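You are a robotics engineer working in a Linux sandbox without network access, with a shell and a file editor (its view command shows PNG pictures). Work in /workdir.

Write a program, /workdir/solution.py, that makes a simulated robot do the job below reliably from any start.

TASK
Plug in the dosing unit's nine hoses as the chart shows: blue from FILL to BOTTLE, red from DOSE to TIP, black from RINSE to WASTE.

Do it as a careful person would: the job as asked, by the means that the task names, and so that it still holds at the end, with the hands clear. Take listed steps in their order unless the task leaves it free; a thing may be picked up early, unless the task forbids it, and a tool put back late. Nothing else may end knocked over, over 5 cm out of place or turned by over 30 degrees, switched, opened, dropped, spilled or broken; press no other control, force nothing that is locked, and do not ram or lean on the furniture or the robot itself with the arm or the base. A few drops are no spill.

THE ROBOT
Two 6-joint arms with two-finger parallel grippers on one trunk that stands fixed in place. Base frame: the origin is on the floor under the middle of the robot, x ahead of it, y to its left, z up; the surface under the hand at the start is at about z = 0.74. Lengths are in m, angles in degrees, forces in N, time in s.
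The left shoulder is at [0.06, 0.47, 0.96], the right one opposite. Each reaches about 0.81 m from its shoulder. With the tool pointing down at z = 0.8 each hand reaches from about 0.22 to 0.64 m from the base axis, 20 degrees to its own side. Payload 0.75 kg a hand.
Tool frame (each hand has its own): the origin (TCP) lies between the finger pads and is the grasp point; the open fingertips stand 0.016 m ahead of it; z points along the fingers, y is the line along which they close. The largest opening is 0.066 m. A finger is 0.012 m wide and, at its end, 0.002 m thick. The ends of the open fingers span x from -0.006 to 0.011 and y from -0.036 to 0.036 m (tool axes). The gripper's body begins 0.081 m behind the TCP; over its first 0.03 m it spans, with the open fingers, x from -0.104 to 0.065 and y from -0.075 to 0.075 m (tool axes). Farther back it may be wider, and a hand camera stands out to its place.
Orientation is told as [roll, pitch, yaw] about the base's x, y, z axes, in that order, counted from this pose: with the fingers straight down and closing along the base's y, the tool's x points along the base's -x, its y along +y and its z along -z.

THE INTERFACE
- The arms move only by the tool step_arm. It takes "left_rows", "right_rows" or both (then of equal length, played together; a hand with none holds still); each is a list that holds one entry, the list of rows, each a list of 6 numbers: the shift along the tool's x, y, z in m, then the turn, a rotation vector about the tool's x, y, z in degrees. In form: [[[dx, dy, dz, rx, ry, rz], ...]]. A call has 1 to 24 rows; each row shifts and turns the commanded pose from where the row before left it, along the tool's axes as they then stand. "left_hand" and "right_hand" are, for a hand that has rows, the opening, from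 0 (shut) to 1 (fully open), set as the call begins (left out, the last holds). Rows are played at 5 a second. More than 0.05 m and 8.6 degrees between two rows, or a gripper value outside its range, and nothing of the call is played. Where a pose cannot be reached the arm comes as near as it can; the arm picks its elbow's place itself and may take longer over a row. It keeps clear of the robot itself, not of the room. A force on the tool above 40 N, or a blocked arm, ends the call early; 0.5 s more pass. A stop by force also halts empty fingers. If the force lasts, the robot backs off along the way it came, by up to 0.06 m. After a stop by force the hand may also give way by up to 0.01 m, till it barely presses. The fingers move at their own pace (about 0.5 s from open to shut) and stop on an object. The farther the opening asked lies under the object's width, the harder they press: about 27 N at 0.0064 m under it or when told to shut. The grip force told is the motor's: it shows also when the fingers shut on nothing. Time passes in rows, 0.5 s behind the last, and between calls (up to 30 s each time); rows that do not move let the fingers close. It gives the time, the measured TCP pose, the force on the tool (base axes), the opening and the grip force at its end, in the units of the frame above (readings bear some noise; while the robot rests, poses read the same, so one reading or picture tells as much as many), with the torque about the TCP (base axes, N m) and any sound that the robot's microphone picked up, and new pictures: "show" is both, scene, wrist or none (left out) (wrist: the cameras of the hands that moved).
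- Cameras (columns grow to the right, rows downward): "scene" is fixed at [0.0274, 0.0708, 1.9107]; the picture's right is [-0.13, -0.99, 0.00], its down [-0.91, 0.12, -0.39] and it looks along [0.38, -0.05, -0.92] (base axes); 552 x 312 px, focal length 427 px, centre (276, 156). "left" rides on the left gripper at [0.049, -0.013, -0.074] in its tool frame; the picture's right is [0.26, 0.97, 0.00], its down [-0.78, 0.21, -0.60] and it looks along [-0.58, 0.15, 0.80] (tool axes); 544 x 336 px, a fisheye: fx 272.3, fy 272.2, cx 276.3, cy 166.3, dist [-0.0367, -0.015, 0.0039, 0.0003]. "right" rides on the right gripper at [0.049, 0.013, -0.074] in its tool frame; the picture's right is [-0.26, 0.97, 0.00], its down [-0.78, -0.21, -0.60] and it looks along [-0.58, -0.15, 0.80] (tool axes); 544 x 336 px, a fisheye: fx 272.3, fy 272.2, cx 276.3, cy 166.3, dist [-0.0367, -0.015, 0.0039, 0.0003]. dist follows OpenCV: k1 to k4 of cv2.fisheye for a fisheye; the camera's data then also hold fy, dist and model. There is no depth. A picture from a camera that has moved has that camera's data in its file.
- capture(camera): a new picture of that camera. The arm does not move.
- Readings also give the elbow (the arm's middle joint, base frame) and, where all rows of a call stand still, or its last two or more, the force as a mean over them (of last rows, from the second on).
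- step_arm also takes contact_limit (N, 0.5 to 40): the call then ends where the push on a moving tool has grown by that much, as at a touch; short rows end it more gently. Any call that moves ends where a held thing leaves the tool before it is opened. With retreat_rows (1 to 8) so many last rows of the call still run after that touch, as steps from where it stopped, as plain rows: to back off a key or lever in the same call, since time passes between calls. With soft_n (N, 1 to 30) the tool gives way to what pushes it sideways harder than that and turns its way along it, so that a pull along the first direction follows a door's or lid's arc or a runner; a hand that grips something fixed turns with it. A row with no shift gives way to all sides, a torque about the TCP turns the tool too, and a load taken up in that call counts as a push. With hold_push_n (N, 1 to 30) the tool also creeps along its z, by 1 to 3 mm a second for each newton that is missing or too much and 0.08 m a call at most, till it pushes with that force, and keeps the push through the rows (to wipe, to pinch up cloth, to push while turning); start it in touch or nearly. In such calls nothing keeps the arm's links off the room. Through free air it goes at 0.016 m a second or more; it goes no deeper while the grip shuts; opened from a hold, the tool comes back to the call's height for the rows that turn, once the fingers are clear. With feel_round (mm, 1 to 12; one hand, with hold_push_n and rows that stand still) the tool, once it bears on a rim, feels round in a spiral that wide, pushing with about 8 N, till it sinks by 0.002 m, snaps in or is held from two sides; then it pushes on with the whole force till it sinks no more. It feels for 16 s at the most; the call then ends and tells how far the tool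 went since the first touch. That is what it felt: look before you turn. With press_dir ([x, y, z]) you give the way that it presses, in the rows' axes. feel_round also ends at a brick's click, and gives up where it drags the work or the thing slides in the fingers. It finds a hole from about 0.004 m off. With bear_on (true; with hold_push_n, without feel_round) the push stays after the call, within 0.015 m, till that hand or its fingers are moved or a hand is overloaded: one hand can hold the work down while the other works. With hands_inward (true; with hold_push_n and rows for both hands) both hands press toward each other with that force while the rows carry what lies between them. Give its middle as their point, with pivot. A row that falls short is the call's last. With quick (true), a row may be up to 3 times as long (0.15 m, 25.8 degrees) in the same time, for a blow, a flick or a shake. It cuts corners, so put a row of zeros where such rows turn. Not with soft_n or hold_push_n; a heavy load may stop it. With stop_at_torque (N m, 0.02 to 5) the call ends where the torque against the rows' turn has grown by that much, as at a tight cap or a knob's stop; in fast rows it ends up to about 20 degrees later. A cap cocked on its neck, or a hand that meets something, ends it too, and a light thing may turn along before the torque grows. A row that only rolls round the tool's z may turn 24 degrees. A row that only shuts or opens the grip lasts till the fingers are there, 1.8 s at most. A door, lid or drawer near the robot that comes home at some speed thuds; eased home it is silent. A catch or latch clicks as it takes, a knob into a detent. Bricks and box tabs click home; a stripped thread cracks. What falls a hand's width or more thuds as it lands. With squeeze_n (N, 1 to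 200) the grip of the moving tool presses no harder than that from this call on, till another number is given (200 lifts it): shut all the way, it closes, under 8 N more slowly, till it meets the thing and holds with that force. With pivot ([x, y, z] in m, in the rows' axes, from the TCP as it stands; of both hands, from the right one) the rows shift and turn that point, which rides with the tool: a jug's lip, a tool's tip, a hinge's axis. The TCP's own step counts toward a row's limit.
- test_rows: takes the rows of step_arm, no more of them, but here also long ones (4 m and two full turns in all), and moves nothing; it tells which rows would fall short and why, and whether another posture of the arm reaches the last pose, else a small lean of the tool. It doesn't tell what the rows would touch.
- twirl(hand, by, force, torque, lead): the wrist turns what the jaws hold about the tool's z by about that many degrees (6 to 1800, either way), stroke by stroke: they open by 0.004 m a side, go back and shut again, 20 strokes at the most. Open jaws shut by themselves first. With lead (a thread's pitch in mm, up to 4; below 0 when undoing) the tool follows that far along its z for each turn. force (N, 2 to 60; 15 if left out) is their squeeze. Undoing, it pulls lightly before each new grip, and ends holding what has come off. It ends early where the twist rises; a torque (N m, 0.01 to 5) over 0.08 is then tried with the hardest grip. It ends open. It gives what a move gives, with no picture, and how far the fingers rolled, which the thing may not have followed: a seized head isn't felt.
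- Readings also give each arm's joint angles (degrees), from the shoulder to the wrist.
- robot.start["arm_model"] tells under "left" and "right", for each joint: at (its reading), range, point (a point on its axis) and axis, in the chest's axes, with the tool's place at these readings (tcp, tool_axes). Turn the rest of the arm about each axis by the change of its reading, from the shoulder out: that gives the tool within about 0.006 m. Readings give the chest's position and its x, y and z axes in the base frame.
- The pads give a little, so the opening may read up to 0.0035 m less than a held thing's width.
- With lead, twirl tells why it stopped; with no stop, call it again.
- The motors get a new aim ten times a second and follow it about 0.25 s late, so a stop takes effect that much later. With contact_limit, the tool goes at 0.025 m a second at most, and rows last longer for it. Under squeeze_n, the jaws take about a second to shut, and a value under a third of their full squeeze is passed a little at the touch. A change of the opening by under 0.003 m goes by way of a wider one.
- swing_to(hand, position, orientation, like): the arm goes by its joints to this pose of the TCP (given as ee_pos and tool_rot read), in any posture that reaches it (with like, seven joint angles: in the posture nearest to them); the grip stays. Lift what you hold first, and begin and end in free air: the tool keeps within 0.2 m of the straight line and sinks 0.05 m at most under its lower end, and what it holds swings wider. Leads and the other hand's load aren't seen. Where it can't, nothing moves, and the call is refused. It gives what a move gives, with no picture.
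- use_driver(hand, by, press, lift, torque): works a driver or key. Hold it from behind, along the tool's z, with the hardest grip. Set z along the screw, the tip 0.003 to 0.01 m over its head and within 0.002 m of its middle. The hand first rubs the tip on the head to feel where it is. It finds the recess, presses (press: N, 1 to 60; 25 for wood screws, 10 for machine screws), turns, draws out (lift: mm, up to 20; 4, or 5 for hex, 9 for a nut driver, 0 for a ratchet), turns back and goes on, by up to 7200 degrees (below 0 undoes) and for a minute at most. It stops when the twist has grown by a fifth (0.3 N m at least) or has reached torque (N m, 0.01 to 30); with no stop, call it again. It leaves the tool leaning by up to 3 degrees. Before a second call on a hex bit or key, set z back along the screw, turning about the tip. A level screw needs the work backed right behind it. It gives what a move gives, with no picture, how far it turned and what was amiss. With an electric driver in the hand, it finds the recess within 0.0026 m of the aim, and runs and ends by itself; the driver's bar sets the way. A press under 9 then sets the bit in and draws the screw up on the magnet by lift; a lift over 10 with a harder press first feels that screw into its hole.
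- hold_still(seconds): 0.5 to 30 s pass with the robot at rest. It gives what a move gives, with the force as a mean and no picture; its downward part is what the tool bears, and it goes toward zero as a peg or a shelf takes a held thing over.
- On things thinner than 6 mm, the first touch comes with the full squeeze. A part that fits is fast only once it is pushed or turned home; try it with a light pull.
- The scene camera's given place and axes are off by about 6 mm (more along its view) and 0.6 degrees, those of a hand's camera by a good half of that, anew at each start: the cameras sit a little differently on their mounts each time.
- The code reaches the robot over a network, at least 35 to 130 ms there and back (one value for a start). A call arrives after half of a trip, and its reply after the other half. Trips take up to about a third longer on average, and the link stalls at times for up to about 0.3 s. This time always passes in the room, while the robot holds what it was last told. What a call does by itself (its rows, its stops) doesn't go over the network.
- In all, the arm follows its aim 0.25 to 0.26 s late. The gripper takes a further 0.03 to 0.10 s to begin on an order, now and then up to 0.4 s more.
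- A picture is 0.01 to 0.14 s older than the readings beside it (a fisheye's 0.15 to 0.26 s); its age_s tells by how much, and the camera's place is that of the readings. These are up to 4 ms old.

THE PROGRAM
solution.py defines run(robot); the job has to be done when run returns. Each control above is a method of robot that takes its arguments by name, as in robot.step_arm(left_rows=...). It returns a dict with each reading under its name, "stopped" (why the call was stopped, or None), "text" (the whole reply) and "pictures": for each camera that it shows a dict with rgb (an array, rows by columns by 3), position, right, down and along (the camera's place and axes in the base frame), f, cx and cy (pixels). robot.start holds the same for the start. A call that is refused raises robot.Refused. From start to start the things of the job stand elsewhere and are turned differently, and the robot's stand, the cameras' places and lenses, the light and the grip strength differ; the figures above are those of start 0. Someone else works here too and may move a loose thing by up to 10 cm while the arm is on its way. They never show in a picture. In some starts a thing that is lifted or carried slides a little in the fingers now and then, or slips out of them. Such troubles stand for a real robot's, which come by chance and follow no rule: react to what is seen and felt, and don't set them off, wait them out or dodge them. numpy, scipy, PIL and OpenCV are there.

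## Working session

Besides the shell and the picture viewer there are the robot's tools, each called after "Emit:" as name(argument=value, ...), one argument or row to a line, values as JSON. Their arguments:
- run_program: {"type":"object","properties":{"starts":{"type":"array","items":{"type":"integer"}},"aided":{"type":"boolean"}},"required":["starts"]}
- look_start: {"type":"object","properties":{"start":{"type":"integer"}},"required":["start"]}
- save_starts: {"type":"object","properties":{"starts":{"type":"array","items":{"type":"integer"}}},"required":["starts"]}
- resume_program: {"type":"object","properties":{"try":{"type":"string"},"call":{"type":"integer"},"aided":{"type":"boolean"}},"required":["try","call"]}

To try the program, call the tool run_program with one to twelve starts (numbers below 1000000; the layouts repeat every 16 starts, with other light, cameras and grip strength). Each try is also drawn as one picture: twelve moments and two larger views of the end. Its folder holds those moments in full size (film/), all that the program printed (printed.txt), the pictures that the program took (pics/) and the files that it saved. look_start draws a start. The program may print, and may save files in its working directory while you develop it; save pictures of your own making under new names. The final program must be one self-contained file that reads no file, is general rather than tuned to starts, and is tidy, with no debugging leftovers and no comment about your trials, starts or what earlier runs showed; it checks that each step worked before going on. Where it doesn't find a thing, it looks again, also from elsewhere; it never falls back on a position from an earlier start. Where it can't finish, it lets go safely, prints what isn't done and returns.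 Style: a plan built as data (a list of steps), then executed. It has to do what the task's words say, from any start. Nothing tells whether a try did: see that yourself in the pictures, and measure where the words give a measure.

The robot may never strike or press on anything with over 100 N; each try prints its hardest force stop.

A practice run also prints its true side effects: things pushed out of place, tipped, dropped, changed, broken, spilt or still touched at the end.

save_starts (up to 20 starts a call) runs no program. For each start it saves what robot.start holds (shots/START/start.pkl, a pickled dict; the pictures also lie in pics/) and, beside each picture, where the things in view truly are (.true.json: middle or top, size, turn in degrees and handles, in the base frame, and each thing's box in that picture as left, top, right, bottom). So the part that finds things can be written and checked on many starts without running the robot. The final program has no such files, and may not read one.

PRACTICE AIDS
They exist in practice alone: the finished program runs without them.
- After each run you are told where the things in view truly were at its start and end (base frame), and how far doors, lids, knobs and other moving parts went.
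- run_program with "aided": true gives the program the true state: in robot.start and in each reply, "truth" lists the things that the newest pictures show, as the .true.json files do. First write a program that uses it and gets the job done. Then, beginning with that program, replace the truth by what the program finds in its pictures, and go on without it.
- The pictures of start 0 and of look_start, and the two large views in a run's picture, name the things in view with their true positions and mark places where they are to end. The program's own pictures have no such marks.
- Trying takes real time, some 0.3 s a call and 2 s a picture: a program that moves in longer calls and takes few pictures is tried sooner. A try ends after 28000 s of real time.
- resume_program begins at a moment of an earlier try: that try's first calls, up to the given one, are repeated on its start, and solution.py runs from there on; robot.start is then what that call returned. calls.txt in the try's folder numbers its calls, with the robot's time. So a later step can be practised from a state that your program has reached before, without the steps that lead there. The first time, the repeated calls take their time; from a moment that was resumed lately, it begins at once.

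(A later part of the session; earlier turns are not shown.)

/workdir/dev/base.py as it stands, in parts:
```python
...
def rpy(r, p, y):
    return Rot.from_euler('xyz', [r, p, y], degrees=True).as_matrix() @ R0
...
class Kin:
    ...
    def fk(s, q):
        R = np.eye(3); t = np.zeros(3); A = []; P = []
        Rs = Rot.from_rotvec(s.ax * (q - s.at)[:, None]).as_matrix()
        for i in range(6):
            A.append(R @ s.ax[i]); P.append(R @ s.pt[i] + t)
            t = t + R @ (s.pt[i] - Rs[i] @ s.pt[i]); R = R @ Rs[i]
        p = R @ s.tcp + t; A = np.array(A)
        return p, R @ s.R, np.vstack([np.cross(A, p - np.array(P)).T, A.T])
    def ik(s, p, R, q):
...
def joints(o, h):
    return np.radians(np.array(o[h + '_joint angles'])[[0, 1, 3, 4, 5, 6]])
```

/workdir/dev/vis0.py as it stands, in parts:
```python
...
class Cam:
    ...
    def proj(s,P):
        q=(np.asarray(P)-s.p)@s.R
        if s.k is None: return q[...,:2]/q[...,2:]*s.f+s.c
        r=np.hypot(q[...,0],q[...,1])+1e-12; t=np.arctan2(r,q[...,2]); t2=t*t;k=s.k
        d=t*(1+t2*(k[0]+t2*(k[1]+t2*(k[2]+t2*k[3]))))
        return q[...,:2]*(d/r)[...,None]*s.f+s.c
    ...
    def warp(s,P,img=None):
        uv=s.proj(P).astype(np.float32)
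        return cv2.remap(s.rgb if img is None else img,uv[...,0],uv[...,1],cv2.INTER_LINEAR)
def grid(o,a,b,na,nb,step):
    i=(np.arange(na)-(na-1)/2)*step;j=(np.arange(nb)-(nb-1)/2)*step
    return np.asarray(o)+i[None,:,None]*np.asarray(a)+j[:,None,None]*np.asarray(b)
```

```bash
cd /workdir; python3 -c "
import pickle
L=pickle.load(open('runs/005_start16/log.pkl','rb'))
for n in (3,4,5,6,7,9):
    o=L[n][2]; print(n,len(L[n][1]['right_rows'][0]),o['stopped'],[k for k in o if k not in L[2][2]]); print('\n'.join(l for l in o['text'].split('\n') if not l.startswith(('left','chest','right_'))))
"; grep " left " runs/005_start16/printed.txt | head -40 | cut -c1-200
```

```text
3 6 None []
time: 6.0
right joints allow a turn about the tool's z of: [130.0, -230.0]
4 5 None ['right hand out of reach, approached as far as the arm can']
time: 8.0
right hand out of reach, approached as far as the arm can: row 3 (row 3: joint 6 at its end (1 is at the shoulder); short by 0.018 m and 1.0 degrees)
right joints allow a turn about the tool's z of: [0.0, -350.0]
5 6 None ['right hand out of reach, approached as far as the arm can']
time: 8.8
right hand out of reach, approached as far as the arm can: row 1 (row 1: joint 6 at its end (1 is at the shoulder); short by 0.023 m and 6.0 degrees)
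right joints allow a turn about the tool's z of: [0.0, -350.0]
6 4 stopped in row 4 (right hand): the force on the tool passed its limit at 101 N (the readings are from after the stop); the commanded pose is now the measured one ['stops so far', 'stopped in row 4 (right hand)']
time: 10.0
right joints allow a turn about the tool's z of: [40.0, -310.0]
stops so far: 1, the hardest at 101 N
stopped in row 4 (right hand): the force on the tool passed its limit at 101 N (the readings are from after the stop); the commanded pose is now the measured one
7 5 None ['stops so far']
time: 11.6
right joints allow a turn about the tool's z of: [80.0, -270.0]
stops so far: 1, the hardest at 101 N
9 4 None ['right hand out of reach, approached as far as the arm can', 'stops so far']
time: 14.8
right hand out of reach, approached as far as the arm can: row 1 (row 1: the arm can't take that pose from this posture; short by 0.018 m and 3.0 degrees)
right joints allow a turn about the tool's z of: [220.0, -170.0]
stops so far: 1, the hardest at 101 N
83 left t 90.8 cmd [0.33 0.25 0.95] [  0. -20.   0.] err [0.9 0.9 0.7] [0.3, -20.4, 0.2] F [1.2, -1.1, 3.4] gap 0.066 [47.6, -6.3, 0.0, 121.2, -19.2, 52.8, 57.8]
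84 left t 93.3 cmd [0.36  0.064 0.84 ] [  3.8 -24.4  -1. ] err [ 1.9  4.2 -2.6] [4.7, -24.7, -1.5] F [-3.5, 8.5, 1.1] gap 0.066 [62.3, 33.5, 0.0, 88.4, -29.9, 53.8, 78.9]
85 left t 94.7 cmd [0.385 0.064 0.8  ] [  3.1 -22.2   8.5] err [ 3.7  5.1 -2.2] [4.1, -22.9, 7.6] F [-4.7, 7.4, 1.9] gap 0.066 [59.2, 41.6, 0.0, 81.4, -28.0, 55.0, 83.5]
86 left t 96.2 cmd [0.42  0.064 0.87 ] [-12.8 -29.8   8.2] err [  2.1   3.7 -13.5] [-11.0, -29.4, 7.9] F [4.5, -8.2, -3.0] gap 0.066 [55.3, 30.9, 0.0, 91.2, -33.6, 38.5, 83.4]
87 left t 98.0 cmd [0.36 0.   0.84] [-10.3 -24.8   6.1] err [ 1.   3.5 -2.5] [-9.2, -25.4, 5.6] F [-4.0, 8.1, 1.7] gap 0.066 [64.2, 37.5, 0.0, 81.6, -28.3, 46.1, 84.9]
88 left t 99.4 cmd [0.385 0.    0.8  ] [  0.6 -18.6   4.4] err [ 1.6  4.2 -3.8] [1.4, -19.0, 4.3] F [-5.3, 10.1, 1.9] gap 0.066 [61.2, 50.2, 0.0, 63.6, -20.5, 61.0, 74.9]
89 left t 101.1 cmd [0.42 0.   0.87] [-18.6 -31.2   7.3] err [ -0.1   3.9 -16.5] [-16.0, -30.8, 5.9] F [5.1, -9.3, -3.8] gap 0.066 [58.7, 37.5, 0.0, 81.1, -32.7, 36.9, 82.2]
90 left t 102.7 cmd [ 0.36 -0.05  0.84] [ -0.7 -33.4   8.5] err [ 2.6  2.8 -4.4] [0.4, -33.9, 7.6] F [-5.4, 12.5, 1.0] gap 0.066 [70.2, 54.6, 0.0, 51.7, -35.5, 70.2, 89.2]
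91 left t 104.6 cmd [ 0.385 -0.05   0.8  ] [-20.8 -17.5  -0.7] err [  1.7   7.1 -20.1] [-18.6, -17.0, -1.3] F [5.8, -9.8, -4.6] gap 0.066 [58.7, 48.9, 0.0, 71.3, -6.0, 35.2, 58.7]
92 left t 106.4 cmd [ 0.42 -0.05  0.87] [ -3.2 -34.9   3.5] err [ 3.8  3.6 -6. ] [-2.2, -35.0, 3.0] F [-5.6, 13.4, 1.2] gap 0.066 [64.2, 54.1, 0.0, 47.5, -34.3, 65.4, 77.4]
93 left t 108.0 cmd [0.385 0.    0.805] [-15. -22.   0.] err [  4.6   7.1 -16.6] [-12.8, -21.8, -0.6] F [5.4, -9.3, -5.7] gap 0.066 [58.3, 42.2, 0.0, 83.0, -19.8, 33.6, 69.8]
94 left t 108.9 cmd [0.389 0.    0.805] [-15. -22.   0.] err [  0.4   7.1 -16.5] [-12.8, -21.7, -0.8] F [-0.1, 1.0, -4.5] gap 0.066 [58.3, 42.2, 0.0, 83.0, -19.5, 33.6, 69.2]
95 left t 109.9 cmd [0.393 0.    0.805] [-15. -22.   0.] err [  0.5   7.1 -14.2] [-13.0, -21.8, -0.7] F [-1.4, 1.2, -2.8] gap 0.066 [57.9, 42.2, 0.0, 82.5, -19.1, 33.7, 68.6]
96 left t 110.8 cmd [0.389 0.    0.805] [-15. -22.   0.] err [  3.    6.4 -13.9] [-13.1, -21.8, -0.5] F [5.7, -7.3, -2.9] gap 0.066 [58.1, 42.1, 0.0, 82.6, -19.3, 33.7, 69.1]
97 left t 111.8 cmd [0.385 0.    0.805] [-15. -22.   0.] err [  2.5   6.5 -16. ] [-12.8, -21.7, -0.6] F [5.6, -8.7, -4.3] gap 0.066 [58.5, 42.1, 0.0, 83.1, -19.7, 33.7, 69.8]
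98 left t 112.8 cmd [0.381 0.    0.805] [-15. -22.   0.] err [  3.5   6.6 -16.7] [-12.8, -21.7, -0.5] F [5.6, -9.2, -4.1] gap 0.066 [58.8, 41.9, 0.0, 83.6, -20.1, 33.5, 70.5]
99 left t 113.7 cmd [0.377 0.    0.805] [-15. -22.   0.] err [  2.4   5.7 -17.3] [-12.7, -21.8, -0.7] F [4.9, -9.2, -5.0] gap 0.066 [59.4, 41.7, 0.0, 84.2, -20.6, 33.3, 71.4]
100 left t 114.7 cmd [0.381 0.    0.805] [-15. -22.   0.] err [ -0.4   6.7 -17.1] [-12.7, -21.7, -0.9] F [-0.5, 0.0, -3.7] gap 0.066 [59.2, 41.6, 0.0, 84.2, -20.4, 33.3, 70.9]
101 left t 115.6 cmd [0.385 0.    0.805] [-15. -22.   0.] err [  0.2   6.3 -13.8] [-13.0, -21.9, -0.7] F [-0.9, 1.9, -2.4] gap 0.066 [58.8, 41.6, 0.0, 83.6, -19.9, 33.5, 70.1]
102 left t 116.6 cmd [0.385 0.004 0.805] [-15. -22.   0.] err [  0.9   5.5 -16.4] [-12.9, -21.7, -0.6] F [5.0, -8.9, -4.9] gap 0.066 [58.5, 41.6, 0.0, 84.2, -19.9, 33.1, 70.1]
103 left t 117.5 cmd [0.385 0.008 0.805] [-15. -22.   0.] err [  0.    4.6 -16.5] [-12.9, -21.7, -0.6] F [4.8, -10.2, -4.5] gap 0.066 [58.4, 41.1, 0.0, 85.2, -20.0, 32.5, 70.1]
104 left t 118.5 cmd [0.385 0.004 0.805] [-15. -22.   0.] err [  1.    7.7 -14.5] [-13.0, -21.8, -0.5] F [-2.3, 1.8, -3.1] gap 0.066 [58.4, 41.1, 0.0, 84.9, -20.0, 32.7, 70.1]
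105 left t 119.5 cmd [0.385 0.    0.805] [-15. -22.   0.] err [  2.4   8.2 -10.7] [-13.3, -22.1, -0.4] F [-1.2, 4.4, -0.8] gap 0.066 [58.5, 41.1, 0.0, 84.1, -20.0, 33.2, 70.1]
106 left t 120.4 cmd [ 0.385 -0.004  0.805] [-15. -22.   0.] err [ 3.1  5.8 -4.2] [-13.9, -22.5, -0.3] F [-4.1, 7.7, 1.7] gap 0.066 [58.8, 41.1, 0.0, 82.8, -20.0, 33.9, 70.1]
107 left t 121.4 cmd [ 0.385 -0.008  0.805] [-15. -22.   0.] err [ 3.5  5.6 -3.4] [-13.9, -22.5, -0.2] F [-4.1, 7.4, 1.8] gap 0.066 [59.0, 41.6, 0.0, 81.6, -19.8, 34.5, 70.1]
108 left t 122.3 cmd [ 0.385 -0.004  0.805] [-15. -22.   0.] err [ 2.5  3.3 -5.9] [-13.8, -22.3, -0.3] F [1.8, -3.4, -0.2] gap 0.066 [59.0, 41.6, 0.0, 82.1, -19.8, 34.2, 70.1]
109 left t 123.3 cmd [0.385 0.    0.805] [-15. -22.   0.] err [  0.9   4.5 -12. ] [-13.3, -21.9, -0.5] F [4.2, -7.1, -2.1] gap 0.066 [58.8, 41.6, 0.0, 83.3, -19.8, 33.6, 70.1]
110 left t 124.2 cmd [0.385 0.    0.809] [-15. -22.   0.] err [  0.7   5.  -16. ] [-13.1, -21.9, -0.7] F [4.8, -6.3, -5.2] gap 0.066 [58.8, 41.5, 0.0, 83.3, -19.8, 33.7, 70.0]
111 left t 125.2 cmd [0.385 0.    0.813] [-15. -22.   0.] err [  0.4   5.6 -17.7] [-12.9, -21.8, -0.8] F [3.6, -6.6, -5.4] gap 0.066 [58.8, 41.2, 0.0, 83.3, -19.6, 34.2, 69.6]
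112 left t 126.2 cmd [0.385 0.    0.809] [-15. -22.   0.] err [  0.6   5.2 -13.3] [-13.0, -21.8, -0.7] F [2.9, -5.4, -2.5] gap 0.066 [58.8, 41.2, 0.0, 83.3, -19.6, 34.1, 69.7]
113 left t 127.1 cmd [0.385 0.    0.805] [-15. -22.   0.] err [ 1.   4.5 -9.2] [-13.4, -22.1, -0.6] F [3.8, -6.5, -1.3] gap 0.066 [58.8, 41.2, 0.0, 83.5, -19.8, 33.6, 69.9]
114 left t 128.1 cmd [0.385 0.    0.801] [-15. -22.   0.] err [ 1.8  3.5 -4.7] [-13.8, -22.3, -0.5] F [-0.6, -0.4, 1.4] gap 0.066 [58.8, 41.2, 0.0, 83.5, -20.0, 33.1, 70.2]
115 left t 129.0 cmd [0.385 0.    0.797] [-15. -22.   0.] err [ 2.6  2.6 -0.6] [-14.3, -22.6, -0.3] F [0.3, -0.5, 3.1] gap 0.066 [58.7, 41.2, 0.0, 83.6, -20.4, 32.5, 70.6]
116 left t 130.0 cmd [0.385 0.    0.801] [-15. -22.   0.] err [ 2.5  3.  -5. ] [-14.1, -22.5, -0.3] F [-0.5, 1.1, 0.7] gap 0.066 [58.7, 41.2, 0.0, 83.6, -20.4, 32.7, 70.6]
117 left t 130.9 cmd [0.385 0.    0.805] [-15. -22.   0.] err [ 1.9  4.5 -9.6] [-13.7, -22.3, -0.3] F [1.4, -1.1, -1.4] gap 0.066 [58.7, 41.2, 0.0, 83.6, -20.3, 33.1, 70.5]
118 left t 131.7 cmd [ 0.3826 -0.0026  0.8175] [-16.1 -22.    0.9] err [  2.2   6.9 -17.7] [-13.8, -21.8, 0.0] F [4.2, -4.8, -4.8] gap 0.066 [58.8, 40.7, 0.0, 83.6, -19.3, 33.8, 70.2]
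119 left t 132.5 cmd [ 0.378  -0.0014  0.8129] [-15.6 -21.2   1.2] err [  1.7   6.6 -15.2] [-13.4, -21.2, 0.5] F [2.3, -2.3, -4.7] gap 0.066 [59.3, 40.6, 0.0, 83.9, -19.3, 34.5, 71.2]
120 left t 133.3 cmd [ 3.733e-01 -2.000e-04  8.084e-01] [-15.  -20.4   1.4] err [  2.7   6.  -13. ] [-13.4, -20.4, 1.0] F [3.4, -6.4, -2.9] gap 0.066 [59.4, 40.6, 0.0, 84.2, -18.6, 34.6, 71.4]
121 left t 134.1 cmd [0.3685 0.0011 0.804 ] [-14.5 -19.6   1.7] err [ 3.3  4.8 -9.5] [-13.1, -19.8, 1.3] F [1.6, -2.5, -1.7] gap 0.066 [59.8, 40.6, 0.0, 84.2, -18.0, 35.2, 71.7]
122 left t 134.8 cmd [0.3638 0.0025 0.7995] [-14.  -18.8   2. ] err [ 4.4  3.2 -5.6] [-12.8, -19.4, 1.7] F [1.0, -0.3, -0.1] gap 0.066 [60.1, 40.6, 0.0, 84.3, -18.0, 35.8, 72.5]
```

```bash
cd /workdir; cat > t3.py <<'E'
import sys; sys.path.insert(0,'dev')
from base import *
np.set_printoptions(linewidth=220,suppress=True,precision=2)
run=sys.argv[1]
L=pickle.load(open(run+'/log.pkl','rb'));cm=pickle.load(open(run+'/cm.pkl','rb'))
h='left';K=Kin(L[0][2]['arm_model'][h])
qp=None;T=[];E=[]
for n,(hh,(p,R)) in cm.items():
    if hh!=h: continue
    o=L[n][2];q=joints(o,h);pm=np.array(o[h+'_ee_pos']);Rm=rpy(*o[h+'_tool_rot'])
    qm=K.ik(pm,Rm,q);qc=K.ik(p,R,q);J=K.fk(q)[2]
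    tau=J.T@np.r_[o[h+'_ft_force'],o[h+'_ft_torque']]
    T.append(tau);E.append(qc-qm)
    if qp is not None and (n<94 or n>117): print(n,'dq',np.degrees(qm-qp),'lag',np.degrees(qc-qm),'tau',tau,'fk',np.round((K.fk(q)[0]-pm)*1000,1))
    qp=qm
T=np.array(T);E=np.array(E)
for j in range(6):
    a=np.polyfit(E[:,j],T[:,j],1);print(j,a,np.std(T[:,j]-np.polyval(a,E[:,j])))
E
python3 t3.py runs/005_start16
```

```text
84 dq [ 14.71  39.77 -32.78 -10.83   0.96  21.06] lag [ 0.21 -0.12 -0.5   0.75  0.03 -0.05] tau [-1.13  0.39  2.61  0.32  1.58  0.07] fk [ 0.  -0.2  0.5]
85 dq [-3.13  8.07 -7.04  1.99  1.22  4.56] lag [ 0.31 -0.13 -0.51  1.24  0.14  0.08] tau [-0.41  0.29  2.37  0.18  1.49 -0.07] fk [-0.1 -0.1  0.2]
86 dq [ -3.87 -10.66   9.73  -5.51 -16.48  -0.18] lag [ 0.24 -1.74  0.48  0.4  -0.54 -0.4 ] tau [ 0.98  0.81 -1.91  0.04 -1.36  0.1 ] fk [0.1 0.3 0.2]
87 dq [ 8.94  6.56 -9.49  5.2   7.64  1.65] lag [-0.05 -0.18 -0.27  1.07 -0.45 -0.42] tau [-0.49  0.    2.21  0.17  1.42 -0.02] fk [ 0.5 -0.2  0.4]
88 dq [ -3.11  12.71 -18.03   7.84  14.82 -10.09] lag [ 0.12 -0.21 -0.47  0.8   0.01 -0.4 ] tau [-0.76  0.63  2.81  0.06  2.06 -0.01] fk [-0.4 -0.4  0.3]
89 dq [ -2.45 -12.72  17.43 -12.32 -23.98   7.51] lag [ 0.03 -1.76  0.34  0.27 -0.78  0.35] tau [ 0.87  1.24 -1.77 -0.02 -1.43  0.03] fk [-0.4 -0.2 -0.3]
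90 dq [ 11.48  17.08 -29.37  -2.71  33.18   6.84] lag [ 0.15 -0.45 -0.19  0.7  -0.02  0.31] tau [-0.89  0.96  2.94  0.41  2.45  0.  ] fk [-0.3  0.1 -0.3]
91 dq [-11.51  -5.62  19.61  29.43 -35.   -30.47] lag [ 0.3  -2.05  0.36  0.92 -0.38 -0.17] tau [ 0.19  0.89 -2.07 -0.05 -1.55 -0.01] fk [-0.5 -0.3  0.5]
92 dq [  5.52   5.15 -23.84 -28.29  30.22  18.78] lag [ 0.36 -0.57 -0.09  0.41  0.05  0.2 ] tau [-1.87  0.52  2.71  0.16  2.6   0.01] fk [-0.4  0.  -0.2]
93 dq [ -5.84 -11.86  35.47  14.57 -31.75  -7.78] lag [ 0.52 -2.    0.57  1.08 -0.47 -0.2 ] tau [ 0.56  1.57 -1.79 -0.08 -1.4  -0.05] fk [0.2 0.4 0.1]
118 dq [ 0.09 -0.58  0.    0.95  0.72 -0.43] lag [ 0.32 -1.89  0.12  1.12 -0.24 -0.23] tau [-0.33  1.57 -0.77 -0.17 -0.89 -0.05] fk [ 0.3  0.1 -0.3]
119 dq [ 0.44 -0.05  0.33  0.06  0.56  1.  ] lag [ 0.18 -1.6   0.03  1.51 -0.35 -0.78] tau [-0.2   2.02  0.29 -0.1  -0.37 -0.1 ] fk [-0.1 -0.   0.2]
120 dq [0.16 0.02 0.28 0.79 0.15 0.18] lag [ 0.32 -1.38 -0.01  1.16 -0.04 -0.51] tau [ 0.44  0.53 -1.54  0.03 -1.07  0.01] fk [0.5 0.3 0.4]
121 dq [ 0.34 -0.04  0.08  0.44  0.6   0.36] lag [ 0.29 -1.1   0.16  1.17 -0.19 -0.43] tau [ 0.15  0.29 -0.68 -0.11 -0.61 -0.08] fk [-0.1 -0.5  0.3]
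122 dq [ 0.37  0.01 -0.03  0.09  0.62  0.72] lag [ 0.22 -0.86  0.43  1.54 -0.37 -0.7 ] tau [-0.35 -0.17 -0.34 -0.1  -0.2   0.  ] fk [ 0.3  0.6 -0.3]
123 dq [-0.19  0.   -0.01  0.1  -0.33 -0.76] lag [ 0.11 -1.11  0.2   0.99 -0.49 -0.38] tau [ 0.25  0.24 -0.89  0.07 -0.53  0.07] fk [ 0.3  0.4 -0.2]
124 dq [-0.25  0.01 -0.07 -0.64 -0.72  0.03] lag [ 0.06 -1.36  0.03  1.18 -0.22 -0.87] tau [ 0.49  0.55 -1.9   0.08 -1.26  0.09] fk [-0.3  0.2 -0.4]
125 dq [-0.25 -0.05  0.04 -0.17 -0.09 -0.62] lag [ 0.02 -1.54 -0.25  0.9  -0.59 -0.7 ] tau [-0.13  1.68  0.16  0.08 -0.2   0.04] fk [ 0.1  0.7 -0.8]
126 dq [-0.34 -0.03 -0.28 -0.61 -0.67 -0.44] lag [ 0.06 -1.76 -0.21  1.06 -0.37 -0.71] tau [ 0.3   1.51 -0.97  0.13 -0.87  0.12] fk [ 0.2 -0.2  0.5]
127 dq [-0.36 -0.17 -0.1  -0.11 -0.38 -0.67] lag [ 0.12 -1.83 -0.35  0.72 -0.44 -0.49] tau [0.25 2.91 1.12 0.17 0.06 0.02] fk [0.3 0.1 0.4]
128 dq [-0.21 -0.25 -0.15 -0.45 -0.41 -0.14] lag [ 0.02 -1.82 -0.44  0.72 -0.48 -0.79] tau [-0.22  2.01  0.81  0.15  0.1   0.08] fk [ 0.3 -0.1  0.1]
129 dq [-0.23 -0.21 -0.21 -0.94 -0.47 -0.22] lag [-0.05 -1.85 -0.47  1.21 -0.46 -1.03] tau [ 0.39  2.51  0.79  0.26 -0.05  0.09] fk [ 0.   0.1 -0.1]
130 dq [-0.32 -0.36 -0.27 -0.24 -0.33 -0.67] lag [-0.03 -1.73 -0.44  1.   -0.58 -0.8 ] tau [ 0.64  1.55  0.19  0.25 -0.21  0.1 ] fk [ 0.1 -0.1  0.5]
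131 dq [-0.29 -0.18 -0.26 -0.24 -0.51 -0.41] lag [-0.04 -1.79 -0.42  0.79 -0.52 -0.84] tau [0.03 2.51 1.11 0.23 0.13 0.08] fk [ 0.2 -0.  -0.1]
132 dq [-0.19 -0.32 -0.36 -0.92 -0.35 -0.19] lag [-0.15 -1.71 -0.3   1.26 -0.62 -1.1 ] tau [ 0.11  1.85 -0.17  0.14 -0.43  0.08] fk [ 0.3 -0.3  0.6]
133 dq [-0.01 -0.05  0.09  0.62 -0.31 -0.19] lag [ 0.17 -1.42 -0.15  1.09  0.14 -0.46] tau [ 0.59  1.54 -0.54  0.01 -0.83 -0.05] fk [-0.3  0.3 -0.3]
134 dq [ 0.19 -0.06  0.22  0.11  0.52  0.87] lag [ 0.28 -1.12 -0.13  1.43  0.07 -0.88] tau [ 0.32  0.02 -1.91  0.   -1.09  0.07] fk [ 0.7 -0.1 -0.1]
135 dq [0.29 0.03 0.   0.69 0.7  0.16] lag [ 0.29 -0.91  0.1   1.19 -0.19 -0.6 ] tau [-0.29  0.45 -0.06 -0.07 -0.21 -0.01] fk [-0.2  0.1 -0.4]
136 dq [0.21 0.02 0.18 0.47 0.39 0.08] lag [ 0.37 -0.7   0.16  1.17 -0.12 -0.23] tau [ 0.49 -0.84 -1.71 -0.16 -0.85 -0.09] fk [-0.2 -0.1 -0.2]
137 dq [ 0.31 -0.01  0.1   0.09  0.51  0.79] lag [ 0.36 -0.44  0.3   1.53 -0.18 -0.57] tau [-0.12 -0.93 -1.04 -0.17 -0.47 -0.05] fk [-0.3  0.2 -0.5]
138 dq [ 0.4   0.02  0.2  -0.02  0.62 -0.41] lag [ 0.26 -0.71  0.34  1.1  -0.35 -0.61] tau [-0.47 -0.84 -0.59 -0.03 -0.21  0.07] fk [ 0.1  0.2 -0.1]
139 dq [ 0.18 -0.02  0.45 -0.36  0.07 -0.37] lag [ 0.38 -0.92  0.12  1.01  0.03 -0.68] tau [-0.1  -0.6  -1.4  -0.   -0.77  0.09] fk [-0.1 -0.4  0. ]
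140 dq [ 0.38  0.03 -0.04 -0.29  0.66 -0.51] lag [ 0.3  -1.19  0.4   0.85 -0.18 -0.62] tau [ 0.59 -0.22 -1.59  0.01 -1.1   0.01] fk [-0.3 -0.2  0.1]
141 dq [ 0.44  0.    0.35 -1.25  0.48  0.05] lag [ 0.16 -1.43  0.29  1.66 -0.21 -1.12] tau [ 0.23 -0.16 -1.84 -0.05 -1.22  0.04] fk [-0.2 -0.  -0.1]
142 dq [ 0.06 -0.05  0.09  0.28  0.55 -1.11] lag [ 0.4  -1.63  0.45  0.93 -0.31 -0.47] tau [-0.38  0.52 -1.75 -0.17 -1.27  0.03] fk [0.3 0.4 0.2]
143 dq [ 0.03 -0.06  0.15  0.08 -0.66  0.69] lag [ 0.07 -1.33  0.06  1.29 -0.1  -0.71] tau [ 0.74  0.49 -1.71  0.01 -1.24  0.02] fk [ 0.2 -0.4  0.5]
144 dq [-0.19  0.    0.    0.6  -0.02 -0.04] lag [-0.04 -1.09 -0.18  1.15 -0.53 -0.22] tau [ 0.18  1.5   1.39  0.05  0.5  -0.09] fk [-0.  -0.   0.3]
145 dq [-0.29  0.   -0.09  0.04 -0.45  0.85] lag [-0.04 -0.85 -0.33  1.56 -0.53 -0.62] tau [-0.07  1.12  1.79  0.04  0.95 -0.07] fk [-0.  0.  0.]
146 dq [-0.33 -0.01 -0.47  0.83 -0.12  0.07] lag [-0.02 -0.6  -0.1   1.18 -0.86 -0.23] tau [-0.24  0.02  1.68  0.03  1.15 -0.03] fk [ 0.  -0.1  0.1]
147 dq [-0.33 -0.01  0.01  0.36 -0.91  0.6 ] lag [ 0.01 -0.35 -0.35  1.27 -0.4  -0.38] tau [ 0.01 -0.07  0.51 -0.02  0.44 -0.05] fk [0.4 0.2 0. ]
148 dq [-0.16  0.04 -0.08 -0.01 -0.45  1.04] lag [-0.13 -0.15 -0.51  1.73 -0.4  -0.97] tau [0.14 0.11 1.8  0.24 1.19 0.07] fk [-0.1  0.1  0. ]
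149 dq [-0.35  0.33 -0.61  0.62 -0.12  0.08] lag [-0.07 -0.24 -0.14  1.56 -0.73 -0.6 ] tau [-0.15 -0.34  1.75 -0.01  1.12 -0.08] fk [0.3 0.4 0.3]
150 dq [-0.4   0.08  0.01  0.74 -0.7   0.42] lag [ 0.03 -0.08 -0.39  1.27 -0.48 -0.57] tau [-0.18  0.5   2.24  0.07  1.35 -0.04] fk [-0.3 -0.4  0.6]
151 dq [-0.26  0.23 -0.22  0.14 -0.69  0.95] lag [-0.01 -0.07 -0.41  1.59 -0.25 -1.06] tau [-0.55 -0.59  1.04  0.03  0.91  0.06] fk [-0.1 -0.3 -0.1]
152 dq [-0.41  0.27 -0.14  0.79 -0.36 -0.15] lag [ 0.1  -0.1  -0.51  1.25 -0.34 -0.47] tau [-0.29  0.1   2.12  0.    1.39 -0.07] fk [ 0.1  0.6 -0.2]
153 dq [-0.04 -0.01 -0.01  0.13  0.37 -0.29] lag [ 0.44 -0.33 -0.26  0.67 -0.26 -0.63] tau [-0.69  0.16  2.03  0.09  1.14  0.07] fk [0.2 0.1 0.2]
154 dq [ 0.37 -0.02  0.06 -0.81  0.42 -0.78] lag [ 0.37 -0.55 -0.09  1.02 -0.23 -0.3 ] tau [-0.09 -0.2   1.25 -0.01  0.7  -0.08] fk [ 0.1 -0.5  0.4]
155 dq [ 0.2  -0.02  0.03 -0.13  0.28 -0.66] lag [ 0.47 -0.77  0.13  0.7  -0.06 -0.08] tau [-0.35 -0.05 -0.2  -0.13 -0.13 -0.04] fk [ 0.1 -0.2  0.2]
156 dq [ 0.43  0.02 -0.03 -0.66  0.61 -0.04] lag [ 0.34 -1.03  0.39  0.91 -0.21 -0.5 ] tau [ 0.17 -0.11 -1.35 -0.   -0.92  0.04] fk [0.4 0.1 0.3]
157 dq [ 0.22 -0.    0.54 -0.85  0.25 -0.14] lag [ 0.42 -1.27  0.09  1.31 -0.02 -0.81] tau [ 0.44  0.26 -1.69 -0.11 -1.1  -0.04] fk [-0.5 -0.2 -0. ]
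158 dq [-0.01 -0.04  0.07  0.22  0.04 -0.34] lag [ 0.43 -1.23  0.02  1.08 -0.05 -0.46] tau [ 0.39  0.19 -0.98 -0.04 -0.64 -0.02] fk [-0.5 -0.1 -0.5]
159 dq [ 0.05 -0.03  0.01 -0.02  0.03  0.06] lag [ 0.38 -1.2   0.02  1.11 -0.09 -0.53] tau [ 0.43  0.36 -0.94 -0.   -0.7  -0.01] fk [ 0.  -0.1  0.3]
160 dq [ 0.   -0.04  0.04 -0.    0.    0.  ] lag [ 0.38 -1.16 -0.02  1.11 -0.09 -0.53] tau [-0.26 -0.2  -0.77 -0.11 -0.39 -0.01] fk [ 0.1 -0.2  0.1]
161 dq [-26.89 -61.47  42.61   6.96  25.53 -33.35] lag [-0.84 -0.05 -0.22  1.1   0.34 -1.41] tau [ 0.35 -0.34 -1.98 -0.11 -1.29 -0.03] fk [0.2 0.4 0.2]
0 [-22.88   0.1 ] 0.47367728530960673
1 [-57.55  -0.5 ] 0.694160507454344
2 [-230.45   -0.24] 0.9819764738799892
3 [-5.23  0.12] 0.116861241779693
4 [27.47 -0.05] 1.028140701417562
5 [-2.   -0.02] 0.06043586899535833
```

```bash
cd /workdir; cat > dev/rings0.py <<'E'
from vis0 import *
from scipy import ndimage as ndi
GEO=np.array([0.034,0.116,0.057,0.054])
def sockets(g=GEO):
    return np.array([[g[2]*r,-(i//3-1)*g[1]-(i%3-1)*g[0],g[3]*r] for r in (0,1) for i in range(9)])
ANG=np.arange(32)*np.pi/16; DIRS=np.c_[0*ANG,np.cos(ANG),np.sin(ANG)]
def logim(c):
    return np.log(c.rgb.astype(np.float32).mean(2)+6)
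def coarse(c,S,win):
    g=logim(c);out=[];st=0.0005;n=int(2*(win+.011)/st)|1
    r=np.hypot(*np.meshgrid(*[np.arange(-21,22)*st]*2))
    for k,s in enumerate(S):
        uv=c.proj(s)
        if not(10<uv[0]<534 and 10<uv[1]<326): continue
        T=(((r>.007)&(r<.009))*(1. if k>8 else -.5)-(r<.0035)*(.4 if k>8 else 1.)).astype(np.float32);T=cv2.GaussianBlur(T,(0,0),1.2)
        P=grid(s,[0,1,0],[0,0,1],n,n,st);m=cv2.matchTemplate(c.warp(P,g),T,cv2.TM_CCOEFF_NORMED)
        j,i=np.unravel_index(m.argmax(),m.shape)
        if m[j,i]>.55: out.append((k,c.proj(P[j+21,i+21]),m[j,i]))
    return out
def moved(c,x):
    return Cam(c.pic,Rot.from_rotvec(x[:3]).as_matrix()@c.R,c.p+x[3:6])
def ridge(c,S,win):
    g=logim(c);st=.0002;rr=.008+np.arange(-25,26)*st
    P=S[:,None,None,:]+DIRS[None,:,None,:]*rr[None,None,:,None]
    v=c.warp(P.reshape(-1,len(rr),3),g).reshape(len(S),32,-1)
    v=ndi.gaussian_filter1d(v,1.5,axis=2)*np.where(np.arange(len(S))>8,1,-1)[:,None,None]
    d=10;a=v[...,d:-d]-v[...,:-2*d];b=v[...,d:-d]-v[...,2*d:];s=(a+b)/2;off=rr[d:-d]-.008
    i=np.where(np.abs(off)<=win,s,-9).argmax(2).clip(1,len(off)-2);t=lambda A,o=0:np.take_along_axis(A,(i+o)[...,None],2)[...,0]
    den=t(s,-1)-2*t(s)+t(s,1);sub=(.5*(t(s,-1)-t(s,1))/np.minimum(den,-1e-9))
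    ok=(np.minimum(t(a),t(b))>.06)&(np.minimum(t(a),t(b))>.45*np.maximum(t(a),t(b)))&(np.abs(sub)<=.6)
    Q=S[:,None]+DIRS*(.008+off[i]+sub*st)[...,None];uv=c.proj(Q)
    tg=c.proj(Q+np.cross(DIRS,[1,0,0])*1e-4)-uv;nr=tg[...,::-1]*[1,-1];nr/=np.linalg.norm(nr,axis=-1,keepdims=True)
    sc=np.abs(((c.proj(Q+DIRS*1e-3)-uv)*nr).sum(-1))
    ok&=(sc>.8)&(uv[...,0]>3)&(uv[...,0]<540)&(uv[...,1]>3)&(uv[...,1]<332)
    ok&=ok.sum(1,keepdims=True)>=10
    k,a_=np.nonzero(ok)
    return k,a_,uv[ok],nr[ok]
def track(c0,S,win=.014):
    c=c0;x=np.zeros(6)
    for w in (win,.005):
        o=coarse(c,S,w)
        if len(o)<2: return None
        k=[a[0] for a in o];uv=np.array([a[1] for a in o])
        x=least_squares(lambda x:np.r_[(moved(c0,x).proj(S[k])-uv).ravel(),x[:3]/.05,x[3:]/.01],x,loss='cauchy',f_scale=2,x_scale=.01).x;c=moved(c0,x)
    for w in (.002,.001):
        k,a,uv,nr=ridge(c,S,w)
        if len(k)<20: return None
        r=least_squares(lambda x:np.r_[((moved(c0,x).proj(S[k]+DIRS[a]*.008)-uv)*nr).sum(1)/.3,x[:3]/.05,x[3:]/.01],x,loss='soft_l1',x_scale=.01);x=r.x;c=moved(c0,x)
    return c,(k,a,uv,nr),np.std(r.fun[:-6])*.3,np.linalg.inv(r.jac.T@r.jac)
E
cat > t4.py <<'E'
import sys; sys.path.insert(0,'dev')
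from rings0 import *
from base import *
np.set_printoptions(linewidth=220,suppress=True,precision=2)
Ru=Rot.from_euler('z',-0.025).as_matrix();pu=np.array([.4238,-.086,.774])
out={}
for run,h in (('runs/005_start16','left'),('runs/005_start0','left'),('runs/003_start0','right')):
    L=pickle.load(open(run+'/log.pkl','rb'));res=[]
    for n,(_,_,o) in enumerate(L):
        if h not in o.get('pictures',{}) or n==0 or h+'_ee_pos' not in o: continue
        c=Cam(o['pictures'][h]);c0=Cam(c.pic,Ru.T@c.R,Ru.T@(c.p-pu))
        t=track(c0,sockets(),.022)
        if t is None or len(set(t[1][0]))<4: print(n,'none');continue
        c=t[0];tcp=Ru.T@(np.array(o[h+'_ee_pos'])-pu)
        print(n,len(set(t[1][0])),len(t[1][0]),'rms %.2f'%t[2],'rot',np.degrees(Rot.from_matrix(c.R@c0.R.T).as_rotvec()),'dp',(c.p-c0.p)*1000,'dtcp',(c.p+c.R@c0.R.T@(tcp-c0.p)-tcp)*1000,'sd',np.sqrt(np.diag(t[3]))[3:]*1000)
        res.append((n,{k:v for k,v in o.items() if k!='pictures'},t))
    out[run]=(h,L[0][2]['arm_model'][h],res)
pickle.dump(out,open('v/tracks.pkl','wb'))
E
python3 t4.py
```

```text
83 none
84 8 221 rms 0.16 rot [ 1.46  1.32 -5.23] dp [ 6.19 -3.6   0.04] dtcp [ 6.63 -9.23 -1.26] sd [0.14 0.32 0.4 ]
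85 8 218 rms 0.23 rot [ 1.48  1.6  -5.23] dp [ 3.33 -4.99 -0.92] dtcp [  4.49 -10.13  -2.16] sd [0.07 0.17 0.17]
86 8 202 rms 0.25 rot [ 1.97  0.43 -4.88] dp [ 5.83 -7.06 -4.14] dtcp [  6.31 -12.31  -4.4 ] sd [0.3  0.14 0.41]
87 none
88 9 234 rms 0.25 rot [ 1.32  1.19 -5.17] dp [ 2.1  -5.02 -1.39] dtcp [ 2.76 -9.95 -2.36] sd [0.06 0.13 0.19]
89 none
90 14 394 rms 0.17 rot [ 1.82  1.17 -4.68] dp [ 2.06 -4.25  0.7 ] dtcp [ 3.31 -9.6  -0.15] sd [0.09 0.13 0.16]
91 9 197 rms 0.31 rot [ 1.1   0.19 -5.16] dp [ 0.69 -6.62 -3.15] dtcp [ -0.7  -11.6   -3.63] sd [0.08 0.12 0.16]
92 12 268 rms 0.22 rot [ 1.97  0.98 -4.5 ] dp [ 4.25 -6.35 -1.4 ] dtcp [  4.79 -11.61  -2.31] sd [0.13 0.1  0.18]
93 6 139 rms 0.29 rot [ 1.36  0.59 -5.21] dp [ 2.53 27.8  -2.6 ] dtcp [ 1.55 22.43 -3.47] sd [0.1  0.18 0.35]
95 7 148 rms 0.29 rot [ 1.4   0.5  -5.22] dp [ 2.61 27.78 -2.82] dtcp [ 1.68 22.44 -3.58] sd [0.08 0.17 0.28]
97 6 139 rms 0.25 rot [ 1.35  0.41 -5.26] dp [ 2.93 27.98 -3.12] dtcp [ 2.11 22.55 -3.75] sd [0.1  0.16 0.3 ]
99 none
101 8 216 rms 0.22 rot [ 1.37  0.57 -5.29] dp [ 2.41 -5.87 -2.71] dtcp [  1.41 -11.3   -3.55] sd [0.06 0.16 0.2 ]
103 6 148 rms 0.26 rot [ 1.38  0.82 -5.12] dp [ 2.71 27.52 -1.71] dtcp [ 1.5  22.33 -2.87] sd [0.09 0.17 0.27]
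105 9 238 rms 0.23 rot [ 1.41  0.63 -5.18] dp [ 3.04 -5.67 -2.64] dtcp [  2.01 -10.99  -3.57] sd [0.06 0.12 0.2 ]
107 10 256 rms 0.20 rot [ 1.39  0.47 -5.19] dp [ 3.37 -6.02 -2.73] dtcp [  2.41 -11.4   -3.47] sd [0.07 0.12 0.2 ]
109 8 203 rms 0.22 rot [ 1.31  0.49 -5.23] dp [ 2.79 -6.22 -2.3 ] dtcp [  1.87 -11.65  -3.04] sd [0.07 0.2  0.22]
111 10 253 rms 0.20 rot [ 1.35  0.48 -5.26] dp [ 2.92 -5.81 -2.79] dtcp [  2.01 -11.24  -3.52] sd [0.06 0.12 0.2 ]
113 10 251 rms 0.23 rot [ 1.39  0.44 -5.19] dp [ 2.85 -6.38 -2.93] dtcp [  1.9  -11.71  -3.64] sd [0.06 0.12 0.2 ]
115 10 247 rms 0.28 rot [ 1.37  0.4  -5.21] dp [ 2.85 -6.25 -2.63] dtcp [  1.93 -11.7   -3.29] sd [0.06 0.11 0.19]
117 6 147 rms 0.23 rot [ 1.37  0.35 -5.23] dp [ 2.92 28.15 -2.79] dtcp [ 2.12 22.7  -3.36] sd [0.09 0.18 0.33]
161 none
83 none
84 5 138 rms 0.14 rot [ 1.74  1.92 -5.18] dp [-0.17 27.39  1.86] dtcp [-0.32 22.19 -0.12] sd [0.19 0.54 0.7 ]
85 4 109 rms 0.19 rot [ 1.68  2.13 -5.17] dp [-2.46 25.34  0.81] dtcp [-1.9  20.59 -0.96] sd [0.12 0.43 0.47]
86 9 241 rms 0.19 rot [ 2.14  0.99 -5.  ] dp [-0.32 -9.31 -2.6 ] dtcp [ -0.32 -14.54  -3.63] sd [0.22 0.14 0.3 ]
87 8 214 rms 0.17 rot [ 1.76  1.21 -5.13] dp [-1.98 26.53  0.88] dtcp [-2.33 21.35 -0.46] sd [0.16 0.33 0.36]
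88 9 248 rms 0.17 rot [ 1.45  1.6  -5.22] dp [-3.85 -7.94  0.53] dtcp [ -3.64 -12.68  -0.87] sd [0.07 0.14 0.19]
89 5 117 rms 0.57 rot [ 3.3   5.6  -1.96] dp [ 7.46 15.82  7.22] dtcp [ 3.29 15.65 -0.27] sd [0.37 0.24 0.48]
90 13 386 rms 0.15 rot [ 1.95  1.59 -4.65] dp [-3.92 -7.68  1.43] dtcp [ -3.   -12.81   0.07] sd [0.09 0.14 0.17]
91 7 138 rms 0.24 rot [ 1.4   0.6  -5.23] dp [-5.49 26.63 -0.63] dtcp [-7.33 21.95 -1.66] sd [0.17 0.16 0.29]
92 none
93 none
95 7 153 rms 0.23 rot [ 1.66  1.06 -5.27] dp [-3.5  26.14 -0.59] dtcp [-5.   21.07 -2.08] sd [0.09 0.21 0.3 ]
97 5 120 rms 0.63 rot [ 3.15  0.15 -3.41] dp [-1.98 20.49 -3.85] dtcp [-2.38 19.1  -4.29] sd [0.16 0.31 0.49]
99 6 150 rms 0.17 rot [ 1.59  1.08 -5.28] dp [-3.55 26.27 -0.17] dtcp [-5.1  21.18 -1.68] sd [0.11 0.19 0.29]
101 5 123 rms 0.70 rot [ 3.55  0.11 -2.96] dp [-1.91 19.06 -4.38] dtcp [-2.22 18.62 -4.76] sd [0.17 0.4  0.54]
103 6 150 rms 0.22 rot [ 1.57  0.92 -5.31] dp [-3.41 26.31 -0.58] dtcp [-4.82 21.14 -1.89] sd [0.09 0.2  0.28]
105 7 160 rms 0.17 rot [ 1.68  1.04 -5.19] dp [-3.39 26.05 -0.37] dtcp [-4.9  21.09 -1.86] sd [0.09 0.19 0.3 ]
107 6 157 rms 0.18 rot [ 1.6   0.89 -5.32] dp [-3.4  26.27 -0.71] dtcp [-4.88 21.05 -2.03] sd [0.09 0.2  0.3 ]
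109 7 155 rms 0.20 rot [ 1.56  0.81 -5.38] dp [-3.8  25.99 -0.79] dtcp [-5.18 20.67 -1.99] sd [0.09 0.19 0.31]
111 7 154 rms 0.17 rot [ 1.57  0.85 -5.3 ] dp [-3.12 26.32 -1.14] dtcp [-4.47 21.14 -2.37] sd [0.09 0.19 0.29]
113 7 158 rms 0.25 rot [ 1.6   0.94 -5.24] dp [-3.29 26.32 -0.36] dtcp [-4.77 21.24 -1.73] sd [0.09 0.2  0.32]
115 7 159 rms 0.22 rot [ 1.69  0.92 -5.19] dp [-3.65 26.04 -0.54] dtcp [-5.13 21.07 -1.9 ] sd [0.09 0.19 0.3 ]
117 7 156 rms 0.18 rot [ 1.6   0.8  -5.32] dp [-3.5  26.32 -0.92] dtcp [-4.84 21.12 -2.11] sd [0.09 0.19 0.29]
161 none
1 none
2 15 291 rms 0.16 rot [-0.28 -0.58  0.51] dp [5.44 0.16 1.98] dtcp [5.94 0.68 2.83] sd [0.36 0.25 0.42]
3 12 324 rms 0.18 rot [-0.34 -0.49  0.9 ] dp [1.19 0.43 0.47] dtcp [1.69 1.44 1.21] sd [0.13 0.15 0.18]
4 11 308 rms 0.17 rot [-0.4   0.26  1.55] dp [-1.48  0.21 -0.17] dtcp [-1.36  2.07 -0.45] sd [0.07 0.14 0.18]
5 8 232 rms 0.16 rot [-0.29  0.68  1.71] dp [-3.45  0.83 -0.34] dtcp [-3.61  3.01 -1.23] sd [0.06 0.11 0.16]
6 13 324 rms 0.17 rot [-0.21 -0.02  1.34] dp [-1.58  0.7   0.09] dtcp [-1.32  2.41  0.15] sd [0.04 0.07 0.11]
7 11 264 rms 0.15 rot [-0.18 -0.67  0.58] dp [ 0.43 -0.06  0.76] dtcp [0.99 0.63 1.72] sd [0.07 0.11 0.15]
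8 10 273 rms 0.18 rot [-0.26 -1.01  0.06] dp [ 3.91 -0.7   0.34] dtcp [ 4.61 -0.78  1.79] sd [0.16 0.23 0.29]
9 7 179 rms 0.18 rot [-0.59 -1.49 -0.44] dp [ 3.95 -2.11 -2.85] dtcp [ 4.85 -3.11 -0.66] sd [0.4  0.16 0.5 ]
10 10 248 rms 0.25 rot [-0.78 -0.56  0.61] dp [ 2.85 -0.86 -2.48] dtcp [ 3.36 -0.56 -1.55] sd [0.17 0.08 0.26]
11 6 167 rms 0.19 rot [-0.97 -0.54  1.07] dp [ 0.77 -1.23 -3.89] dtcp [ 1.36 -0.44 -2.96] sd [0.37 0.17 0.51]
12 none
13 none
14 none
15 none
16 4 120 rms 0.17 rot [-1.87  0.7   1.38] dp [-4.01 -5.4  -3.42] dtcp [-4.61 -6.61 -3.63] sd [0.38 0.5  0.62]
```

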